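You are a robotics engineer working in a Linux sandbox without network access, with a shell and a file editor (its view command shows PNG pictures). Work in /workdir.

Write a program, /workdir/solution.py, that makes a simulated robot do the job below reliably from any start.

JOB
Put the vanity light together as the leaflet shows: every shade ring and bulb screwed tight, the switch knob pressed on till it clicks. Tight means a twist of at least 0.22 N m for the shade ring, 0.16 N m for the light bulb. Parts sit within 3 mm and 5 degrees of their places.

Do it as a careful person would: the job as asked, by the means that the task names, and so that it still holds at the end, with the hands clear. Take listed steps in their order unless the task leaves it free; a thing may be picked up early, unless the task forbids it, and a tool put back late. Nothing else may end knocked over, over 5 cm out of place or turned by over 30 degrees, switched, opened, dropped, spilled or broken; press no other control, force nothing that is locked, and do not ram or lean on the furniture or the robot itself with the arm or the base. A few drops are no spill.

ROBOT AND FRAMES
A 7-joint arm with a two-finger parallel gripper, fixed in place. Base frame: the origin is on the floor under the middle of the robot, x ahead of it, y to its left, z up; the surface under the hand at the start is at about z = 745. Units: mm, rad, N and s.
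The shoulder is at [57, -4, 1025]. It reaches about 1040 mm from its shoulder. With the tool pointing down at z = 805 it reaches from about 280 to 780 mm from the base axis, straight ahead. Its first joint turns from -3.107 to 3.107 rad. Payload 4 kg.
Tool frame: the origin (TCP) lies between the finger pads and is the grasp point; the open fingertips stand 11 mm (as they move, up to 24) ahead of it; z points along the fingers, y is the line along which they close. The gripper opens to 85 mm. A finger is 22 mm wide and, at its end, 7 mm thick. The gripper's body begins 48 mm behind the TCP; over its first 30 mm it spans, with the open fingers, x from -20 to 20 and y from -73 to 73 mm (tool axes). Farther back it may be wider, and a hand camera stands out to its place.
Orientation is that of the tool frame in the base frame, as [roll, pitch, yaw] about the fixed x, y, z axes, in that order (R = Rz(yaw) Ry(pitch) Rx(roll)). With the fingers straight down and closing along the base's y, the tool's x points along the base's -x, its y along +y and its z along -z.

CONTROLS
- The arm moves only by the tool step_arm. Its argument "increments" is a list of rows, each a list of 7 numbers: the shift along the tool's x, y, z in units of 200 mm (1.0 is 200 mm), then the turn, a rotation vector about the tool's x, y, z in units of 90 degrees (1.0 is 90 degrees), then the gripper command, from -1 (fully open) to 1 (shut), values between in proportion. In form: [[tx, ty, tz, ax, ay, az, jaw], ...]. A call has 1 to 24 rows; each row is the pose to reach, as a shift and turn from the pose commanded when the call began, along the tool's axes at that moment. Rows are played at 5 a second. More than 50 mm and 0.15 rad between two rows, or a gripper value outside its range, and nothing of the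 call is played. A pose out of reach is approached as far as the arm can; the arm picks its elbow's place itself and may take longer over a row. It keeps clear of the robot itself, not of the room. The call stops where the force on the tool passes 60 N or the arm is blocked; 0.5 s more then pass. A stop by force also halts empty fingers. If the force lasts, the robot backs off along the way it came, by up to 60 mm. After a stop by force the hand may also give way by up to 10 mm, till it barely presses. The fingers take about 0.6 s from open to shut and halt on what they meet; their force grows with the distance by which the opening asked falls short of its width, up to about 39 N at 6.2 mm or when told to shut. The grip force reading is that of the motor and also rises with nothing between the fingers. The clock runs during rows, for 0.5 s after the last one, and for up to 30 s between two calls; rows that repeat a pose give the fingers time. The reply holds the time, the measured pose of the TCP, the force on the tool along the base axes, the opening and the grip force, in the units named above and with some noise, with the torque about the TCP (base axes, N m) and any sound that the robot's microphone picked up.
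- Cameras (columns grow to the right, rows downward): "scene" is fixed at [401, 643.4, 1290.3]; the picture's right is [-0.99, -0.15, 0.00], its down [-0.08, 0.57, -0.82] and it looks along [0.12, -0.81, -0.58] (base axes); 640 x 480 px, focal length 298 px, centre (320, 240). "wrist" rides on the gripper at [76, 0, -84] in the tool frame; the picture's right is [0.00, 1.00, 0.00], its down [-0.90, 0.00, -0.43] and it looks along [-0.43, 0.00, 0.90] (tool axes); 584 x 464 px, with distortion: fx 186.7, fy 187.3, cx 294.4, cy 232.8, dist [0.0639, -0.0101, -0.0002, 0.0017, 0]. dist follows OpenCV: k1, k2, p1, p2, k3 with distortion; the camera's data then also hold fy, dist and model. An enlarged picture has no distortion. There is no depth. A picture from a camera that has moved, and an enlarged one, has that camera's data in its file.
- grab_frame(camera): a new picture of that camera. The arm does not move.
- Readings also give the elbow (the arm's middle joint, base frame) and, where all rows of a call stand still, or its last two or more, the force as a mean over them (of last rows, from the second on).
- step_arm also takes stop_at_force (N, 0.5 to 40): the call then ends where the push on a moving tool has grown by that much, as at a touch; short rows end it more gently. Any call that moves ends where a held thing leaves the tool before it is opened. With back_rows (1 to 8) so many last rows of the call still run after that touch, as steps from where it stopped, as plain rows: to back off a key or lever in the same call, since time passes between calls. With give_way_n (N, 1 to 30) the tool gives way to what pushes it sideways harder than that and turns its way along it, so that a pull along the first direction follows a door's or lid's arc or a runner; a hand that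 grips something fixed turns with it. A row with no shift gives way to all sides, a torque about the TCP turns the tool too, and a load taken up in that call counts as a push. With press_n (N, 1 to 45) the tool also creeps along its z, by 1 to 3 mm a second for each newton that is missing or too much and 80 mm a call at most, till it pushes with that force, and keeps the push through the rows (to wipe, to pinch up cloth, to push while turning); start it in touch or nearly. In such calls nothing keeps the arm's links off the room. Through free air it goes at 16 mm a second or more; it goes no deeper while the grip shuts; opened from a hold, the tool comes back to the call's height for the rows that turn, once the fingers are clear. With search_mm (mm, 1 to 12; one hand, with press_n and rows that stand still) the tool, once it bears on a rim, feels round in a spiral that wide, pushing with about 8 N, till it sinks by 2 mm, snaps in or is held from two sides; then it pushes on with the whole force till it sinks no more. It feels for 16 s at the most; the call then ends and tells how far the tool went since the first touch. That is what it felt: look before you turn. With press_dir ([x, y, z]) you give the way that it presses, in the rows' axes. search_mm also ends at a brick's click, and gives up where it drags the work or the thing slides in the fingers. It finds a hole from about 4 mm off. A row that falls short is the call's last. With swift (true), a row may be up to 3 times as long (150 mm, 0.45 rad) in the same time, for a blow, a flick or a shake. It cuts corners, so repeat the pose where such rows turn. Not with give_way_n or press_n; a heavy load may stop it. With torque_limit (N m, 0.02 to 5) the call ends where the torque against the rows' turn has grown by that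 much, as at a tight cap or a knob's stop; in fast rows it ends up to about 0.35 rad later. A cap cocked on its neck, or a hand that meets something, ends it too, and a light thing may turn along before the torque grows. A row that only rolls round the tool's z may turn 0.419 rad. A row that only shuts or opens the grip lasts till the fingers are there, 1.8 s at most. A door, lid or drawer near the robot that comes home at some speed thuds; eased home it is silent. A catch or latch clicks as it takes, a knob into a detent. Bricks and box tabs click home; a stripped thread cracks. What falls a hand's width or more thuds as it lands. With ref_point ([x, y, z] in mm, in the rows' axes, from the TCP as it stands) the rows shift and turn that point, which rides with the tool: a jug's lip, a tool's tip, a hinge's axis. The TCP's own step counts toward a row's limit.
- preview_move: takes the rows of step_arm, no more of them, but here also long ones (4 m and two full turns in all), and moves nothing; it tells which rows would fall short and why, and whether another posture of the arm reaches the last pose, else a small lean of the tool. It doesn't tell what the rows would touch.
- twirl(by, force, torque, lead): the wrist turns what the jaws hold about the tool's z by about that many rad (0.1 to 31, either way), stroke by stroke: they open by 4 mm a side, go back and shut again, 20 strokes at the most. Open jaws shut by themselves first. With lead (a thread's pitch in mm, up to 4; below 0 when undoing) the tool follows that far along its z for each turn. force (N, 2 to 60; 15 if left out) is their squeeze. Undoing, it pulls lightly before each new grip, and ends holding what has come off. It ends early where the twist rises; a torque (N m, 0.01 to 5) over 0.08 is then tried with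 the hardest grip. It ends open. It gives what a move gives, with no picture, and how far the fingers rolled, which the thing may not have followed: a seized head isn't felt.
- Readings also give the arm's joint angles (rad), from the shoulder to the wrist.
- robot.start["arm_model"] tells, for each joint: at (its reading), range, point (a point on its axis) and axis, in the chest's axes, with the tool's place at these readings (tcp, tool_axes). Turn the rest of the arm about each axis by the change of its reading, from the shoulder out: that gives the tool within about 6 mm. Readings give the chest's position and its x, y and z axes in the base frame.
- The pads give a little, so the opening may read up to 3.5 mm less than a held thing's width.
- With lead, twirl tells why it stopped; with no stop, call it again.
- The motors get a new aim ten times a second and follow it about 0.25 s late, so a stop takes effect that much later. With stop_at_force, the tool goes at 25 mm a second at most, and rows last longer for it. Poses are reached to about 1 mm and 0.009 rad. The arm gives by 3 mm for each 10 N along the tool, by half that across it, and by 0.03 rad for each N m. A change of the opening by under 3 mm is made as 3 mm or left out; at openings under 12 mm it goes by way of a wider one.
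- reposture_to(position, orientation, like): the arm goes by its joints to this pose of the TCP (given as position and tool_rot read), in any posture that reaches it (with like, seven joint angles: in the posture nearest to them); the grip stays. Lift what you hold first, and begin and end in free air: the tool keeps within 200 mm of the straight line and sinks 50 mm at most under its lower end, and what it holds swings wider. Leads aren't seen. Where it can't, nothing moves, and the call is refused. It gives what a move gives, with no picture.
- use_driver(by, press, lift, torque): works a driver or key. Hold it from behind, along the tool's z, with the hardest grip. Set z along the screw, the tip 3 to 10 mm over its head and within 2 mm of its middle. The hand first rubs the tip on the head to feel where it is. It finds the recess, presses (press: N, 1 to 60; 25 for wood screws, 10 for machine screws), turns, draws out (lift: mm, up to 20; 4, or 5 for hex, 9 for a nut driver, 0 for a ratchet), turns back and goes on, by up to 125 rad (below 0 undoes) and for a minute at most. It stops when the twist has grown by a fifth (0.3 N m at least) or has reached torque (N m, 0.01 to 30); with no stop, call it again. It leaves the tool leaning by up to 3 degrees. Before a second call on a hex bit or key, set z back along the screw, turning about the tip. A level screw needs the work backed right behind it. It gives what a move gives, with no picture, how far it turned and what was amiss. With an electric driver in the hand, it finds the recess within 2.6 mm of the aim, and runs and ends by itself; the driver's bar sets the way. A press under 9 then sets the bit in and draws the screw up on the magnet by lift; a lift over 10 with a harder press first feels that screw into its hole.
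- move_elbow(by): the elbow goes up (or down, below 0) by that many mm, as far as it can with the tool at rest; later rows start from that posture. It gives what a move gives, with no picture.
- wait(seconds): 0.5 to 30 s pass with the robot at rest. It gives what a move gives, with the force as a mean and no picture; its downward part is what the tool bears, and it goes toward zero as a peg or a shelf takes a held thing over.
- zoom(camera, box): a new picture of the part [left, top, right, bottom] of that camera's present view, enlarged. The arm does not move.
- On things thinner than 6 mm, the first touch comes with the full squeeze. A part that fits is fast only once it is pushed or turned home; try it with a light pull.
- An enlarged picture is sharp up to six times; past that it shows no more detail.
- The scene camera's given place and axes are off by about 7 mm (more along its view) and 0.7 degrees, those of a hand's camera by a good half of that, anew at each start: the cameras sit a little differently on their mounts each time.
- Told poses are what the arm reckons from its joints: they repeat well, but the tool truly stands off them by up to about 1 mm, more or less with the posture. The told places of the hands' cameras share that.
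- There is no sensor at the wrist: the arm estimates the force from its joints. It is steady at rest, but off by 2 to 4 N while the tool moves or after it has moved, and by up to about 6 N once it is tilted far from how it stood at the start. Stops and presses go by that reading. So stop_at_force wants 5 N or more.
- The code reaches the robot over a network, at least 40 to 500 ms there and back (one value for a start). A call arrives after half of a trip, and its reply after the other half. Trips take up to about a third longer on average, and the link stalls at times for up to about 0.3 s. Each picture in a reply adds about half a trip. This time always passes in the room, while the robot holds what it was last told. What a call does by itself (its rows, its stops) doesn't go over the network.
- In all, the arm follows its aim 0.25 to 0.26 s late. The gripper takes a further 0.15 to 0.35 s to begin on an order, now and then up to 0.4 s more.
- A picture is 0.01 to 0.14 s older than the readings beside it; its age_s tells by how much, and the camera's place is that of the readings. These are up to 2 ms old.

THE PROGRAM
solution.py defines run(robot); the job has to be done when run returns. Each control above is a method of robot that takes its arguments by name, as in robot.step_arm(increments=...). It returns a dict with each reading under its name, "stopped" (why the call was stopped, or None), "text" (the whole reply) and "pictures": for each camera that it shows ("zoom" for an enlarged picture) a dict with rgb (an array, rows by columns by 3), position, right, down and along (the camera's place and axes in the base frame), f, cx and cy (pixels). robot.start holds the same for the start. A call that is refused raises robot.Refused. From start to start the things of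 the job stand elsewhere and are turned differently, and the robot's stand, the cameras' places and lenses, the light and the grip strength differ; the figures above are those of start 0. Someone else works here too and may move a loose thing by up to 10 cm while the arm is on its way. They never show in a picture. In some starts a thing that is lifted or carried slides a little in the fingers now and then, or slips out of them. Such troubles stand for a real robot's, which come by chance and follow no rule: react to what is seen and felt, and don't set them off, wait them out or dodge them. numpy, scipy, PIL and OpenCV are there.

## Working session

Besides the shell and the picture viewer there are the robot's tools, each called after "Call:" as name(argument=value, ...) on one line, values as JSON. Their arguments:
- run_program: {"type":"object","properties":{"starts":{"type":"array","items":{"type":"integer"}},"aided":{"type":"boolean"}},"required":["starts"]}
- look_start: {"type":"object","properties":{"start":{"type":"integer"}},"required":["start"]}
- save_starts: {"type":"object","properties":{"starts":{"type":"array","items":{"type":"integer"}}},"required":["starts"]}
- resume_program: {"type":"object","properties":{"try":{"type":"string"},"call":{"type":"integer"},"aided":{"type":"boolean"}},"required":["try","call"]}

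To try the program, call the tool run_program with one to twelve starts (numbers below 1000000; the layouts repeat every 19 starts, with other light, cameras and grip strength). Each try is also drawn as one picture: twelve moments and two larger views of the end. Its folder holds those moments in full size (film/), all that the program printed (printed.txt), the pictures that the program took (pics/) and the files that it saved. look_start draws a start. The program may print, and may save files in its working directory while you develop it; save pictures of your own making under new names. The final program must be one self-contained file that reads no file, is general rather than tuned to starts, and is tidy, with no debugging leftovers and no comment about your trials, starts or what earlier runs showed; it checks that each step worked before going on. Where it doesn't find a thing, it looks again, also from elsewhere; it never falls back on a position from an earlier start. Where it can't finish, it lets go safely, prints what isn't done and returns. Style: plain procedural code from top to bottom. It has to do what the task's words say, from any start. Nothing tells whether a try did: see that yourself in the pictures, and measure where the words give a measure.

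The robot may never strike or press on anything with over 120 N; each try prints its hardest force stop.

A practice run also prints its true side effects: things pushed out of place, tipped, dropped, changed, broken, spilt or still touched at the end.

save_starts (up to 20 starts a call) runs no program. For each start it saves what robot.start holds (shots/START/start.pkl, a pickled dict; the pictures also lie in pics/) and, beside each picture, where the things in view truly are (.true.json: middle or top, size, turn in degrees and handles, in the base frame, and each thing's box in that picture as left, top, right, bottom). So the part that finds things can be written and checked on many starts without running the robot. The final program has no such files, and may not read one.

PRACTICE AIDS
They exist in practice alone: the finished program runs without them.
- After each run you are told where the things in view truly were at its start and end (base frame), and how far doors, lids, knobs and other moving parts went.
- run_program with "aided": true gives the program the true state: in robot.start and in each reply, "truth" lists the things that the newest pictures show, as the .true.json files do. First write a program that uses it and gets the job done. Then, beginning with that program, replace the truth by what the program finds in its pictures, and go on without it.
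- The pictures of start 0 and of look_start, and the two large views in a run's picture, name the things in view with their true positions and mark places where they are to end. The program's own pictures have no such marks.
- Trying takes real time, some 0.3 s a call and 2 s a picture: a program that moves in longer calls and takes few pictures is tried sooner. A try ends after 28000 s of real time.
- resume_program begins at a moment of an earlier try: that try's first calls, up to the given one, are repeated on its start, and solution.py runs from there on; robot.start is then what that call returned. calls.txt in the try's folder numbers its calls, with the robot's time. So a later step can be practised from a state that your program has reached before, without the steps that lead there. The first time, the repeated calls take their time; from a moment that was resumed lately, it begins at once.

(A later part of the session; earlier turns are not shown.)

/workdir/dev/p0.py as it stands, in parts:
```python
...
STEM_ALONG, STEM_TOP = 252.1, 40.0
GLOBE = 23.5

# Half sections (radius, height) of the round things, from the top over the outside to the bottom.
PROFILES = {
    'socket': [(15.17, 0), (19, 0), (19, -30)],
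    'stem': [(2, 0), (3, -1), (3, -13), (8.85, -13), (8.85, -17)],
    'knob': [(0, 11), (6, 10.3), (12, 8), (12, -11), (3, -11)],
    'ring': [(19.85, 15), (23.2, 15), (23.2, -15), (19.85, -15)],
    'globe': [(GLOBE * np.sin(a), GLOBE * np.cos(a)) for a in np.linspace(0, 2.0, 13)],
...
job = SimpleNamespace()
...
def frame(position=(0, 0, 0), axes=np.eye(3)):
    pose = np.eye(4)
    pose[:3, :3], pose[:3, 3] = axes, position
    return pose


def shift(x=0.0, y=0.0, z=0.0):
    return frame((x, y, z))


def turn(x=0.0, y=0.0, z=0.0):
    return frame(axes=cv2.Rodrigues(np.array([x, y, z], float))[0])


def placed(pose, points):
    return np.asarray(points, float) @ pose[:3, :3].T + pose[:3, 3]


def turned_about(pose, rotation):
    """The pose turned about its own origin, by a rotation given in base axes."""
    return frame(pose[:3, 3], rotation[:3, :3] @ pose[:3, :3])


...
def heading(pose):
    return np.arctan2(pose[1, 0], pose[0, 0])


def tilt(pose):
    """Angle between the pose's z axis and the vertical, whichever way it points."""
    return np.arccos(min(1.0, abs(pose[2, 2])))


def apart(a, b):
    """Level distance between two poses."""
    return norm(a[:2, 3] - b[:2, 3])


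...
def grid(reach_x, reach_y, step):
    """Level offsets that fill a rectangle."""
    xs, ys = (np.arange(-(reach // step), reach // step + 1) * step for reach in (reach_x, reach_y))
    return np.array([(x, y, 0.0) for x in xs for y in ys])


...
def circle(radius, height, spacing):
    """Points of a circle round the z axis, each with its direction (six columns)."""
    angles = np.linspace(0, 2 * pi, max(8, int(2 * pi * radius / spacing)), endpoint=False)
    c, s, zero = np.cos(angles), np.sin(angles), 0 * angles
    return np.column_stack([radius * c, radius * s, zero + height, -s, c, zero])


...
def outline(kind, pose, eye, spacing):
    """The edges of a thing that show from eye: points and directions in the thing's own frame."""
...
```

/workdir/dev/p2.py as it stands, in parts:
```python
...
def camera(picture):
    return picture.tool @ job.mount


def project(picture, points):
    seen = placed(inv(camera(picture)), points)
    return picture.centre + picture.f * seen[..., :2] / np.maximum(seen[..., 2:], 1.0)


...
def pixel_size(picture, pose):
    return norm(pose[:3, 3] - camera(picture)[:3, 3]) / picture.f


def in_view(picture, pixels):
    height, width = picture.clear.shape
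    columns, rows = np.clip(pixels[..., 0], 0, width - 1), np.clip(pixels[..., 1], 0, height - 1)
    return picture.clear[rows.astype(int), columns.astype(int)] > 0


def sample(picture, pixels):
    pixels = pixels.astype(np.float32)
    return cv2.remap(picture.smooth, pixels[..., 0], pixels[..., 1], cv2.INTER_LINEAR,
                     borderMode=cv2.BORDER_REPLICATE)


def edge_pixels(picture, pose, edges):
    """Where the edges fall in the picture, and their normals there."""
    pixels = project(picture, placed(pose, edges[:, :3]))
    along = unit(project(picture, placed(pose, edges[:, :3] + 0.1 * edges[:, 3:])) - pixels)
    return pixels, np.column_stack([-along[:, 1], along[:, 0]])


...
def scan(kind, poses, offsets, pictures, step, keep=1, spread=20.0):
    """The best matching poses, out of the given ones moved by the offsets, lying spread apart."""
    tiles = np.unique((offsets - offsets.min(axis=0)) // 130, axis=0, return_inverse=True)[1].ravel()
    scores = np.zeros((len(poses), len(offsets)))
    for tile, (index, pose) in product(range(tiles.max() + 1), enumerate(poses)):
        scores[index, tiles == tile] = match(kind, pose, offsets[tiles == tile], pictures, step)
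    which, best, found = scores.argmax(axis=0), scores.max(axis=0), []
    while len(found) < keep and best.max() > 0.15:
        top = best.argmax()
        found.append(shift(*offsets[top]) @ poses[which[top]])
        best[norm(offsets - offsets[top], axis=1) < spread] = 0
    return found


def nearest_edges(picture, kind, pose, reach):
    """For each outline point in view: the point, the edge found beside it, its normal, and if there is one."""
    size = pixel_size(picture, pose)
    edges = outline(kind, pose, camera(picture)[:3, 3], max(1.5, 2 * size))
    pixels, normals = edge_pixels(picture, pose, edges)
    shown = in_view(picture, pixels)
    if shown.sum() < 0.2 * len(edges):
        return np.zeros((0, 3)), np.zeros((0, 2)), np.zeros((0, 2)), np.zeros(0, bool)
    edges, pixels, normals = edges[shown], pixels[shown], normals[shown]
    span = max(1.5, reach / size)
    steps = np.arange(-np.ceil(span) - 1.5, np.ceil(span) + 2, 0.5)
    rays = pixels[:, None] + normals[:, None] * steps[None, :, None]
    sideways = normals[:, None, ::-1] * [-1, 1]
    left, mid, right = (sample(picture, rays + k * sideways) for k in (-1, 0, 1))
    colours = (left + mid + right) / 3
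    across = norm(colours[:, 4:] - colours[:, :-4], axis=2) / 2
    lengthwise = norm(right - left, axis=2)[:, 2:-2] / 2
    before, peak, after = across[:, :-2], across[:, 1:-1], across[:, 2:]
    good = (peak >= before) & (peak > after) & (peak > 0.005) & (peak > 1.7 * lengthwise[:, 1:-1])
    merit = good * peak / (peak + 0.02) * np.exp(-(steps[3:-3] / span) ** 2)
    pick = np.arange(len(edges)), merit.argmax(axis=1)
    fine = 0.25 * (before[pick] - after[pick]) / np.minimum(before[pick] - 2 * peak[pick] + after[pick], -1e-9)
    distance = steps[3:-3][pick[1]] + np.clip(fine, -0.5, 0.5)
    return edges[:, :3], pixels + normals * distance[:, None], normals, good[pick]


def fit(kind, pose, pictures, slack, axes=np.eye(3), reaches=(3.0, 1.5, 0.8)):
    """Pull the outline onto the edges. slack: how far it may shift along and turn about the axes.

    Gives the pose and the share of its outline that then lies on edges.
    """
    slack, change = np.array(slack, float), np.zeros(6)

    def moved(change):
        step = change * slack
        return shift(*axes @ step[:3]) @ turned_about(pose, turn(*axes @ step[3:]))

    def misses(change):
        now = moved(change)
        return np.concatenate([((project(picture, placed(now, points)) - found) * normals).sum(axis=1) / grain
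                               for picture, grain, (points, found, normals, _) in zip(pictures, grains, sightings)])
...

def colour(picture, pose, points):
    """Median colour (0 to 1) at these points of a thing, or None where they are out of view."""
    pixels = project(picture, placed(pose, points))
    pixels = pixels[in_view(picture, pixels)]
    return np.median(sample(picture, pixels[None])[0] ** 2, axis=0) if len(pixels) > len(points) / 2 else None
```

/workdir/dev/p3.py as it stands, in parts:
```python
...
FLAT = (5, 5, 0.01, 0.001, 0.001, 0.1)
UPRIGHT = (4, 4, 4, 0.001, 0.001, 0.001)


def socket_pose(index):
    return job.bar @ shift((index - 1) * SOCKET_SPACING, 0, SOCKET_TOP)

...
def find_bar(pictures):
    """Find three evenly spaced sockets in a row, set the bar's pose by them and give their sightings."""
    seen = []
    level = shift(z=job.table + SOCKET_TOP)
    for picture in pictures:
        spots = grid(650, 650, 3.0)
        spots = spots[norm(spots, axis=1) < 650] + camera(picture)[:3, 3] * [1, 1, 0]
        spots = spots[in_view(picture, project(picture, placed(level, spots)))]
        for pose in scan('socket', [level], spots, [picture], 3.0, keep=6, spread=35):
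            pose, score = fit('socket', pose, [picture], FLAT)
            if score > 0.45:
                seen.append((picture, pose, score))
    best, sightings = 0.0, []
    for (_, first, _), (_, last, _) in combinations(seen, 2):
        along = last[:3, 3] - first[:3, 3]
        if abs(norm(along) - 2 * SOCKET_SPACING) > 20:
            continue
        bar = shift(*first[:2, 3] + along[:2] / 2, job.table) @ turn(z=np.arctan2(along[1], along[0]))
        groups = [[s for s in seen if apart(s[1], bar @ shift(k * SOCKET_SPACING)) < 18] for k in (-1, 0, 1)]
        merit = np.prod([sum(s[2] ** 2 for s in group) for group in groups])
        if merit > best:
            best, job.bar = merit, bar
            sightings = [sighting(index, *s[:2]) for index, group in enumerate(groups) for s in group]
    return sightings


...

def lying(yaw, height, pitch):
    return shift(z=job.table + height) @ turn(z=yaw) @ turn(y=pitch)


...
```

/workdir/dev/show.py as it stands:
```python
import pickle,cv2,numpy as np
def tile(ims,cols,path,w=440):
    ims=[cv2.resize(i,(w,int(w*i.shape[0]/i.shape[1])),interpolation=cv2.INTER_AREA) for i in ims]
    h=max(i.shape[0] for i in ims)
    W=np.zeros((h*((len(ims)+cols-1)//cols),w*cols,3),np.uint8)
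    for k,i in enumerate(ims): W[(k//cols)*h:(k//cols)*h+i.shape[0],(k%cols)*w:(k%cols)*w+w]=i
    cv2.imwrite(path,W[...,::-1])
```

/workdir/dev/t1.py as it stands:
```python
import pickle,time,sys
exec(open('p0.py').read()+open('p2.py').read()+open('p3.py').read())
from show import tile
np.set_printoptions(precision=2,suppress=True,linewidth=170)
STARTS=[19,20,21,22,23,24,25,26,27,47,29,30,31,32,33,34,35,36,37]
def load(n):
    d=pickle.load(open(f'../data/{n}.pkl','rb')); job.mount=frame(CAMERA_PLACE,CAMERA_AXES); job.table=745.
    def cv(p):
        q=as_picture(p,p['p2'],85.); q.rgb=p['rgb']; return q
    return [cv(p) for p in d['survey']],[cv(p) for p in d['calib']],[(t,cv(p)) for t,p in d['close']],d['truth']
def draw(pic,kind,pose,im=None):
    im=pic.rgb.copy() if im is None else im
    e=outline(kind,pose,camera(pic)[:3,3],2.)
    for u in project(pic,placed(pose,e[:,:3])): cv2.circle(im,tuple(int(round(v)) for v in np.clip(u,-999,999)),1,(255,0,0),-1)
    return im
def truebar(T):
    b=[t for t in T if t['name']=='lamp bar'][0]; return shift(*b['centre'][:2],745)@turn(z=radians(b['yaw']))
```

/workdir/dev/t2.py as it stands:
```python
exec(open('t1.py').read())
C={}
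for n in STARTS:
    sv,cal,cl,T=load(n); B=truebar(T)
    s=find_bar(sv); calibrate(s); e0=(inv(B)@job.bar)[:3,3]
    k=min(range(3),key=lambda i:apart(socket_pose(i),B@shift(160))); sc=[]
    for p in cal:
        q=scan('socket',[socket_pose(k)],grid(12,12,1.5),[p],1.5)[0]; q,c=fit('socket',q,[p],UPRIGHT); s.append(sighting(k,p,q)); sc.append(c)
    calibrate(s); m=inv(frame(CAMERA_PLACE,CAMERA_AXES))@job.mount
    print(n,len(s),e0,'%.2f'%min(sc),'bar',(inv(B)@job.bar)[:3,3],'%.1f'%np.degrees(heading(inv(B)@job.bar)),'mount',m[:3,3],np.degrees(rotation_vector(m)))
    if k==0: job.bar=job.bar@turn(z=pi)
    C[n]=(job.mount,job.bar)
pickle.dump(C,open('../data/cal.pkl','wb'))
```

View /workdir/v/m.png

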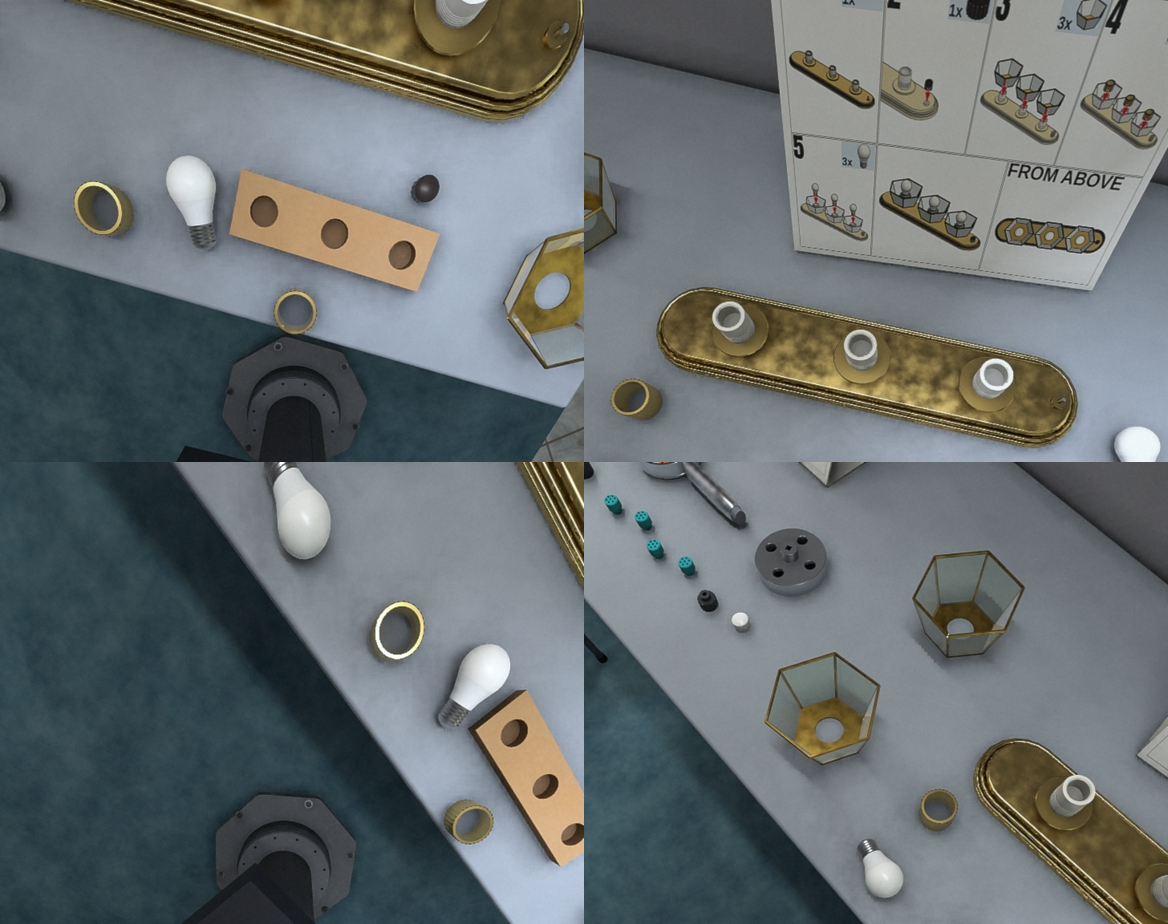

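```bash
cd /workdir/dev && python3 - <<'E'
s=open('p2.py').read()
a=s.index("def nearest_edges"); b=s.index("def colour")
s=s[:a]+'''def nearest_edges(picture, kind, pose, reach):
    """Pair the outline's points with the edges that the picture shows within reach of them."""
    size = pixel_size(picture, pose)
    edges = outline(kind, pose, camera(picture)[:3, 3], max(1.5, 2 * size))
    pixels, normals = edge_pixels(picture, pose, edges)
    shown = in_view(picture, pixels)
    span = max(1.5, reach / size)
    steps = np.arange(-np.ceil(span) - 1.5, np.ceil(span) + 2, 0.5)
    rays = np.clip(pixels[:, None] + normals[:, None] * steps[None, :, None], -99, 9999)
    sideways = normals[:, None, ::-1] * [-1, 1]
    left, middle, right = (sample(picture, rays + k * sideways) for k in (-1, 0, 1))
    colours = (left + middle + right) / 3
    across = norm(colours[:, 4:] - colours[:, :-4], axis=2) / 2
    lengthwise = norm(right - left, axis=2)[:, 3:-3] / 2
    before, peak, after = across[:, :-2], across[:, 1:-1], across[:, 2:]
    good = (peak >= before) & (peak > after) & (peak > 0.005) & (peak > 1.7 * lengthwise)
    merit = good * peak / (peak + 0.02) * np.exp(-(steps[3:-3] / span) ** 2)
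    pick = np.arange(len(edges)), merit.argmax(axis=1)
    fine = 0.25 * (before[pick] - after[pick]) / np.minimum(before[pick] - 2 * peak[pick] + after[pick], -1e-9)
    found = pixels + normals * (steps[3:-3][pick[1]] + np.clip(fine, -0.5, 0.5))[:, None]
    real = good[pick] & shown
    return SimpleNamespace(picture=picture, points=edges[real, :3], found=found[real], normals=normals[real],
                           grain=max(1.0, 0.25 / size), shown=shown.sum(), whole=len(edges))


def fit(kind, pose, pictures, slack, axes=np.eye(3), reaches=(3.0, 1.5, 0.8)):
    """Pull the outline onto the edges. slack: how far it may shift along and turn about the axes.

    Gives the pose and the share of its outline that then lies on edges.
    """
    slack, change = np.array(slack, float), np.zeros(6)

    def moved(change):
        step = change * slack
        return shift(*axes @ step[:3]) @ turned_about(pose, turn(*axes @ step[3:]))

    def misses(change):
        now = moved(change)
        return np.concatenate([((project(p.picture, placed(now, p.points)) - p.found) * p.normals).sum(axis=1) / p.grain
                               for p in pairs])

    for reach in reaches:
        pairs = [nearest_edges(picture, kind, moved(change), reach) for picture in pictures]
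        pairs = [p for p in pairs if p.shown > 0.2 * p.whole]
        if sum(len(p.points) for p in pairs) < 10:
            return pose, 0.0
        pictures = [p.picture for p in pairs]
        width = max(0.6, reach / 3 / max(0.25, min(pixel_size(picture, pose) for picture in pictures)))
        for _ in range(3):
            miss = misses(change)
            slopes = np.column_stack([misses(change + nudge) - miss for nudge in np.eye(6) * 0.01]) / 0.01
            weighted = slopes.T / (width ** 2 + miss ** 2) / 4
            change -= np.linalg.solve(weighted @ slopes + np.eye(6), weighted @ miss + change)
    expected = max(sum(p.shown for p in pairs), 0.6 * pairs[0].whole)
    return moved(change), np.sum(np.abs(misses(change)) < 1.0) / expected


def brightness(pictures, points):
    """Median brightness at these points of the room, for each picture (nan where few are in view)."""
    levels = []
    for picture in pictures:
        pixels = project(picture, points)
        pixels = pixels[in_view(picture, pixels)]
        levels.append(np.median(sample(picture, pixels[None])) ** 2 if len(pixels) > len(points) / 2 else np.nan)
    return np.array(levels)
'''
s=s.replace("""    tiles = np.unique(""","""    if len(offsets) == 0:
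        return []
    tiles = np.unique(""")
open('p2.py','w').write(s)
s=open('p3.py').read()
s=s.replace("""        spots = spots[in_view(picture, project(picture, placed(level, spots)))]
""","""        for margin in ((-22, -22, 0), (-22, 22, 0), (22, -22, 0), (22, 22, 0)):
            spots = spots[in_view(picture, project(picture, placed(level, spots + margin)))]
""")
a=s.index("def lying")
s=s[:a]+'''def resting(yaw, height, pitch=0.0):
    return shift(z=job.table + height) @ turn(z=yaw) @ turn(y=pitch)


def resting_poses(kind, toppled=False):
    """The ways in which a thing can rest at the origin of the table."""
    if kind == 'shade':
        return [resting(yaw, 0) for yaw in np.arange(6) * pi / 18]
    if kind == 'holder':
        return [resting(yaw, 0) for yaw in np.arange(20) * pi / 20]
    if kind == 'bulb':
        return [resting(yaw, GLOBE, radians(78)) for yaw in np.arange(36) * pi / 18]
    radius, half_height = np.max(PROFILES[kind], axis=0)
    if toppled:
        return [resting(yaw, radius, pi / 2) for yaw in np.arange(12 if kind == 'ring' else 24) * pi / 12]
    return [resting(0, half_height)]


def right_colour(kind, pose, pictures):
    """The knob is darker than what lies round it, a globe is brighter."""
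    if kind not in ('knob', 'bulb', 'globe'):
        return True
    radius = 12 if kind == 'knob' else GLOBE
    inside = brightness(pictures, pose[:3, 3] + circle(radius * 0.4, radius * 0.4, 2)[:, :3])
    around = brightness(pictures, pose[:3, 3] + circle(radius * 1.7, 0, 4)[:, :3])
    ratios = (inside / around)[np.isfinite(inside / around)]
    return len(ratios) > 0 and (np.median(ratios) < 0.75 if kind == 'knob' else np.median(ratios) > 1.03)


def settle(kind, pose, pictures):
    """Fit a thing that rests on the table or in the holder. Gives its pose and how sure that is (0 to 1)."""
    if kind == 'bulb' and tilt(pose) < 0.5:
        pose, score = fit('globe', pose, pictures, (4, 4, 1, 0.001, 0.001, 0.001))
    else:
        level = turn(z=np.arctan2(pose[1, 2], pose[0, 2]))[:3, :3]
        pitch = 0.03 if kind == 'bulb' else 0.001
        pose, score = fit(kind, pose, pictures, (5, 5, 0.3, 0.001, pitch, 0.1), level, (5, 3, 1.5, 0.8))
    return pose, score * right_colour(kind, pose, pictures)


def search(kind, pictures, middle, reach, count, taken=(), toppled=False):
    """Up to count poses, best first, of things of this kind within reach (x, y in the bar's axes) of middle."""
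    step = SCAN_STEP[kind]
    spots = placed(frame(middle[:3, 3] * [1, 1, 0], job.bar[:3, :3]), grid(*reach, step))
    on_bar = np.abs(placed(inv(job.bar), spots))
    spots = spots[np.hypot(np.maximum(on_bar[:, 0] - 222, 0), on_bar[:, 1]) > 66]
    for other in taken:
        spots = spots[norm(spots[:, :2] - other.pose[:2, 3], axis=1) > FOOTPRINT[other.kind]]
    if kind == 'bulb':
        globes = scan('globe', resting_poses('globe'), spots, pictures, step, count + 6, 30)
        poses = [pose for globe in globes for pose in
                 scan(kind, resting_poses(kind), grid(2, 2, 2) + globe[:3, 3] * [1, 1, 0], pictures, 2.0)]
        holes = [job.holder @ shift(x, 0, HOLDER_GLOBE) for x in (-75, 0, 75) if job.holder is not None]
        poses += [pose for hole in holes if apart(hole, middle) < max(reach) and
                  all(apart(hole, other.pose) > 20 for other in taken)
                  for pose in scan('globe', [hole], grid(6, 6, 2), pictures, 2.0)]
    else:
        poses = scan(kind, resting_poses(kind, toppled), spots, pictures, step, count + 3, 30)
    found = []
    for pose, score in sorted((settle(kind, pose, pictures) for pose in poses), key=lambda f: -f[1]):
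        if score > SURE[kind] and all(apart(pose, other) > 1.5 * FOOTPRINT[kind] for other in found):
            found.append(pose)
    return found[:count]


def find_leaflet(pictures):
    """The leaflet stands behind the bar. Its pose: the middle of its lower edge, x toward its back."""
    behind = job.bar @ turn(z=np.sign(placed(inv(job.bar), job.shoulder)[1]) * -pi / 2)
    poses = [frame((0, 0, job.table), (behind @ turn(z=yaw))[:3, :3]) for yaw in radians(np.arange(-24, 25, 2))]
    spots = placed(behind, grid(120, 240, 8.0) + [190, 0, 0]) * [1, 1, 0]
    fits = [fit('leaflet', pose, pictures, FLAT, reaches=(8, 5, 3))
            for pose in scan('leaflet', poses, spots, pictures, 8.0, 3, 15)]
    pose, score = max(fits, key=lambda f: f[1], default=(None, 0))
    return pose if score > 0.3 else None
'''
s=s.replace("UPRIGHT = (4, 4, 4, 0.001, 0.001, 0.001)\n","""UPRIGHT = (4, 4, 4, 0.001, 0.001, 0.001)
SCAN_STEP = {'knob': 3.0, 'ring': 3.0, 'bulb': 3.0, 'shade': 6.0, 'holder': 8.0}
SURE = {'knob': 0.4, 'ring': 0.5, 'bulb': 0.45, 'shade': 0.4, 'holder': 0.55}
FOOTPRINT = {'knob': 18, 'ring': 28, 'bulb': 28, 'shade': 55}
""")
open('p3.py','w').write(s)
s=open('p0.py').read()
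s=s.replace("GLOBE = 23.5\n","GLOBE, HOLDER_GLOBE = 23.5, 63.5\n")
open('p0.py','w').write(s)
E
python3 t2.py | grep -E '^(47|19)'
cat > t4.py <<'E'
exec(open('t1.py').read())
C=pickle.load(open('../data/cal.pkl','rb'))
NM={'shade':'glass shade','ring':'shade ring','knob':'switch knob','bulb':'light bulb','holder':'bulb holder'}
job.shoulder=np.array([60,0,1025.])
def tpose(t):
    if t['name']!='light bulb': return t['centre'][:2],None
    return t['centre'][:2],t
for k in SURE: SURE[k]=0.05
for n in [int(a) for a in sys.argv[1:]] or STARTS:
    sv,cal,cl,T=load(n); job.mount,job.bar=C[n]; job.table=job.bar[2,3]; job.holder=None
    t0=time.time(); taken=[]; msg=''
    for kind,cnt in (('holder',1),('shade',3),('ring',3),('bulb',3),('knob',1)):
        f=search(kind,sv,job.bar,(650,400),cnt+1,taken); tr=[t for t in T if t['name']==NM[kind]]
        sc=[settle(kind,q,sv)[1] for q in f]
        ce=[(q@shift(z=-18) if kind=='bulb' else q)[:2,3] for q in f[:cnt]]
        err=max(min(norm(c-t['centre'][:2]) for c in ce) for t in tr)
        msg+=f" {kind} {min(sc[:cnt]):.2f}/{(sc+[0])[cnt]:.2f} e{err:.1f}"
        if kind=='bulb': msg+=str([round(np.degrees(tilt(q))) for q in f[:3]])
        if kind=='holder': job.holder=f[0]
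        else: taken+=[SimpleNamespace(kind=kind,pose=q) for q in f[:cnt]]
    L=find_leaflet(sv); t=[t for t in T if t['name']=='leaflet']
    if L is None: msg+=' NO LEAFLET'
    elif t: msg+=f" leaf {placed(inv(L),t[0]['centre'])[:2].round()} {np.degrees(heading(L))-90-t[0]['yaw']:.0f} {fit('leaflet',L,sv,FLAT)[1]:.2f}"
    print(n,'%.0fs'%(time.time()-t0),msg,flush=True)
E
(python3 t4.py 19 20 21 22 23 24 25 26 27 47 > /tmp/a.txt 2>&1 &  python3 t4.py 29 30 31 32 33 34 35 36 37 > /tmp/b.txt 2>&1; wait); cat /tmp/a.txt /tmp/b.txt
```

```text
19 8 [-0.37  1.05  1.2 ] 0.88 bar [ 0.19 -0.01  0.55] -179.9 mount [-2.82 -2.75  5.21] [ 0.44  0.51 -0.08]
47 9 [-0.11  0.41  0.97] 0.81 bar [-0.41 -0.87 -0.08] -179.9 mount [0.25 1.01 6.6 ] [ 0.14 -0.08 -0.12]
Traceback (most recent call last):
  File "/workdir/dev/t4.py", line 13, in <module>
    f=search(kind,sv,job.bar,(650,400),cnt+1,taken); tr=[t for t in T if t['name']==NM[kind]]
  File "<string>", line 511, in search
  File "<string>", line 511, in <genexpr>
KeyError: 'holder'
Traceback (most recent call last):
  File "/workdir/dev/t4.py", line 13, in <module>
    f=search(kind,sv,job.bar,(650,400),cnt+1,taken); tr=[t for t in T if t['name']==NM[kind]]
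  File "<string>", line 511, in search
  File "<string>", line 511, in <genexpr>
KeyError: 'holder'
```

```bash
cd /workdir/dev && sed -i "s/FOOTPRINT = {'knob': 18, 'ring': 28, 'bulb': 28, 'shade': 55}/FOOTPRINT = {'knob': 18, 'ring': 28, 'bulb': 28, 'shade': 55, 'holder': 60}/" p3.py && export OMP_NUM_THREADS=1 && (python3 t4.py 19 20 21 22 23 24 25 26 27 47 > /tmp/a.txt 2>&1 &  python3 t4.py 29 30 31 32 33 34 35 36 37 > /tmp/b.txt 2>&1; wait); cat /tmp/a.txt /tmp/b.txt
```

```text
19 13s  holder 1.00/0.39 e0.2 shade 0.66/0.22 e1.1 ring 0.76/0.38 e0.6 bulb 0.89/0.45 e0.6[78, 77, 79] knob 0.64/0.48 e0.9 leaf [93. -1.] 0 0.87
20 13s  holder 0.93/0.19 e0.3 shade 0.65/0.17 e0.7 ring 0.80/0.35 e0.6 bulb 0.84/0.00 e0.9[77, 78, 77] knob 0.70/0.38 e1.5 leaf [93. -1.] 0 0.59
21 13s  holder 0.85/0.32 e0.3 shade 0.71/0.18 e1.3 ring 0.81/0.35 e0.3 bulb 0.91/0.37 e0.5[0, 78, 76] knob 0.84/0.61 e0.8 leaf [94.  0.] -0 0.77
22 14s  holder 1.00/0.36 e0.3 shade 0.70/0.23 e1.8 ring 0.84/0.38 e0.5 bulb 0.87/0.28 e0.9[79, 79, 79] knob 0.83/0.00 e1.1 leaf [89. -1.] -0 0.53
23 13s  holder 0.85/0.21 e0.5 shade 0.67/0.20 e1.3 ring 0.83/0.39 e0.6 bulb 0.85/0.32 e1.2[0, 78, 78] knob 0.57/0.29 e1.6 leaf [93.  1.] -0 0.68
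24 14s  holder 0.89/0.41 e0.7 shade 0.64/0.17 e1.0 ring 0.77/0.36 e1.0 bulb 0.81/0.55 e0.6[0, 77, 78] knob 0.69/0.37 e1.3 leaf [85. -1.] -0 0.66
25 13s  holder 0.98/0.23 e0.6 shade 0.73/0.21 e2.0 ring 0.86/0.38 e1.0 bulb 0.87/0.36 e1.2[78, 78, 79] knob 0.85/0.38 e0.8 leaf [94. -0.] -0 0.79
26 13s  holder 0.98/0.25 e1.2 shade 0.65/0.23 e2.3 ring 0.74/0.36 e1.4 bulb 0.80/0.00 e1.6[78, 77, 77] knob 0.61/0.39 e0.5 leaf [84.  0.] 0 0.71
27 14s  holder 1.00/0.21 e0.1 shade 0.70/0.19 e1.3 ring 0.89/0.43 e0.7 bulb 0.84/0.43 e0.6[78, 78, 78] knob 0.83/0.36 e0.7 leaf [93. -0.] 0 0.84
47 13s  holder 1.00/0.21 e0.7 shade 0.69/0.26 e2.2 ring 0.85/0.50 e1.0 bulb 0.84/0.00 e1.5[78, 79, 78] knob 0.85/0.45 e0.9 leaf [93. -0.] 0 0.90
29 14s  holder 0.88/0.32 e1.1 shade 0.66/0.22 e2.5 ring 0.84/0.44 e0.9 bulb 0.85/0.12 e0.7[0, 78, 78] knob 0.79/0.40 e0.2 leaf [94.  1.] 0 0.80
30 13s  holder 0.90/0.30 e0.2 shade 0.71/0.22 e1.1 ring 0.87/0.37 e0.6 bulb 0.84/0.28 e0.8[0, 77, 78] knob 0.63/0.35 e0.2 leaf [94. -1.] 0 0.96
31 13s  holder 0.74/0.31 e0.6 shade 0.62/0.19 e2.2 ring 0.71/0.40 e1.2 bulb 0.81/0.40 e1.2[0, 79, 79] knob 0.59/0.35 e0.5 leaf [94.  0.] -0 0.65
32 14s  holder 1.00/0.26 e1.9 shade 0.65/0.23 e2.7 ring 0.77/0.51 e2.1 bulb 0.71/0.00 e1.9[76, 71, 77] knob 0.82/0.45 e2.2 leaf [95.  0.] -0 0.90
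33 13s  holder 0.84/0.32 e0.2 shade 0.68/0.25 e1.9 ring 0.85/0.42 e1.1 bulb 0.80/0.00 e0.6[0, 77, 79] knob 0.60/0.39 e0.2 leaf [93.  0.] -0 0.69
34 13s  holder 0.87/0.22 e0.6 shade 0.64/0.16 e3.0 ring 0.76/0.47 e1.2 bulb 0.89/0.40 e0.5[0, 79, 77] knob 0.72/0.45 e0.5 leaf [95.  1.] 0 0.77
35 13s  holder 1.00/0.24 e0.4 shade 0.69/0.17 e1.5 ring 0.87/0.38 e0.6 bulb 0.82/0.41 e1.0[78, 79, 79] knob 0.76/0.46 e0.4 leaf [94. -1.] 0 0.66
36 14s  holder 0.97/0.27 e0.7 shade 0.67/0.19 e1.8 ring 0.83/0.40 e0.5 bulb 0.87/0.35 e1.5[73, 78, 78] knob 0.82/0.36 e1.5 leaf [94.  1.] 0 0.66
37 14s  holder 0.98/0.32 e0.9 shade 0.63/0.18 e1.2 ring 0.80/0.41 e1.0 bulb 0.73/0.32 e0.9[78, 78, 79] knob 0.75/0.00 e1.4 leaf [94.  0.] -0 0.58
```

```bash
cd /workdir
grep -n -h "65.5" runs/0*/solution.py | sort -u | head -5; grep -h -A3 "twirl ::" runs/01[0-4]*/printed.txt | grep "twirl ::" | cut -c1-420 | head -6; grep -h "snap" runs/*/printed.txt | cut -c1-400 | head -2
```

```text
109:    g=c+u*65.5+[0,0,60]+z*8
twirl :: time_s: 96.6 | position: [644.9, 11.9, 824.0] | tool_rot: [3.14, -0.005, 3.124] | force: [0.9, 0.9, -0.5] | torque: [-0.05, 0.18, -0.04] | finger_gap: 70.4 | finger_force: 0.1 | fingers rolled: 6.301 | strokes: 3
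twirl :: time_s: 129.6 | position: [645.1, 11.8, 821.5] | tool_rot: [3.14, -0.005, 3.105] | force: [0.8, 0.6, 1.2] | torque: [0.05, 0.21, 0.0] | finger_gap: 70.4 | finger_force: 0.1 | fingers rolled: 6.301 | strokes: 3
twirl :: time_s: 162.3 | position: [645.1, 11.9, 819.1] | tool_rot: [-3.138, 0.002, 3.108] | force: [0.3, 0.2, 0.3] | torque: [0.02, 0.16, -0.02] | finger_gap: 70.4 | finger_force: 0.1 | fingers rolled: 6.283 | strokes: 3
twirl :: time_s: 184.3 | position: [645.5, 11.8, 819.6] | tool_rot: [3.14, 0.011, -0.154] | force: [0.8, 0.3, -0.6] | torque: [0.07, 0.17, -0.06] | finger_gap: 70.4 | finger_force: 0.0 | fingers rolled: 0.035 | strokes: 2 | stopped: the twist at the wrist rose to the torque asked for
twirl :: time_s: 226.3 | position: [645.7, 11.9, 862.8] | tool_rot: [3.138, 0.005, -1.358] | force: [1.1, 0.0, -1.0] | torque: [0.15, 0.3, -0.1] | finger_gap: 66.8 | finger_force: 0.1 | fingers rolled: 4.503 | strokes: 3
twirl :: time_s: 247.5 | position: [645.4, 12.1, 860.6] | tool_rot: [-3.138, 0.002, -2.718] | force: [0.8, 0.9, 0.0] | torque: [-0.04, 0.24, -0.02] | finger_gap: 67.1 | finger_force: 0.1 | fingers rolled: 4.503 | strokes: 3
press :: time_s: 24.6 | position: [642.9, -80.3, 799.3] | tool_rot: [3.136, 0.002, 0.996] | force: [-6.2, 1.1, 19.9] | mean force: [-4.83, 0.92, 17.43] | torque: [0.09, 0.35, -0.12] | finger_gap: 23.6 | finger_force: 39.6 | heard: snap
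```

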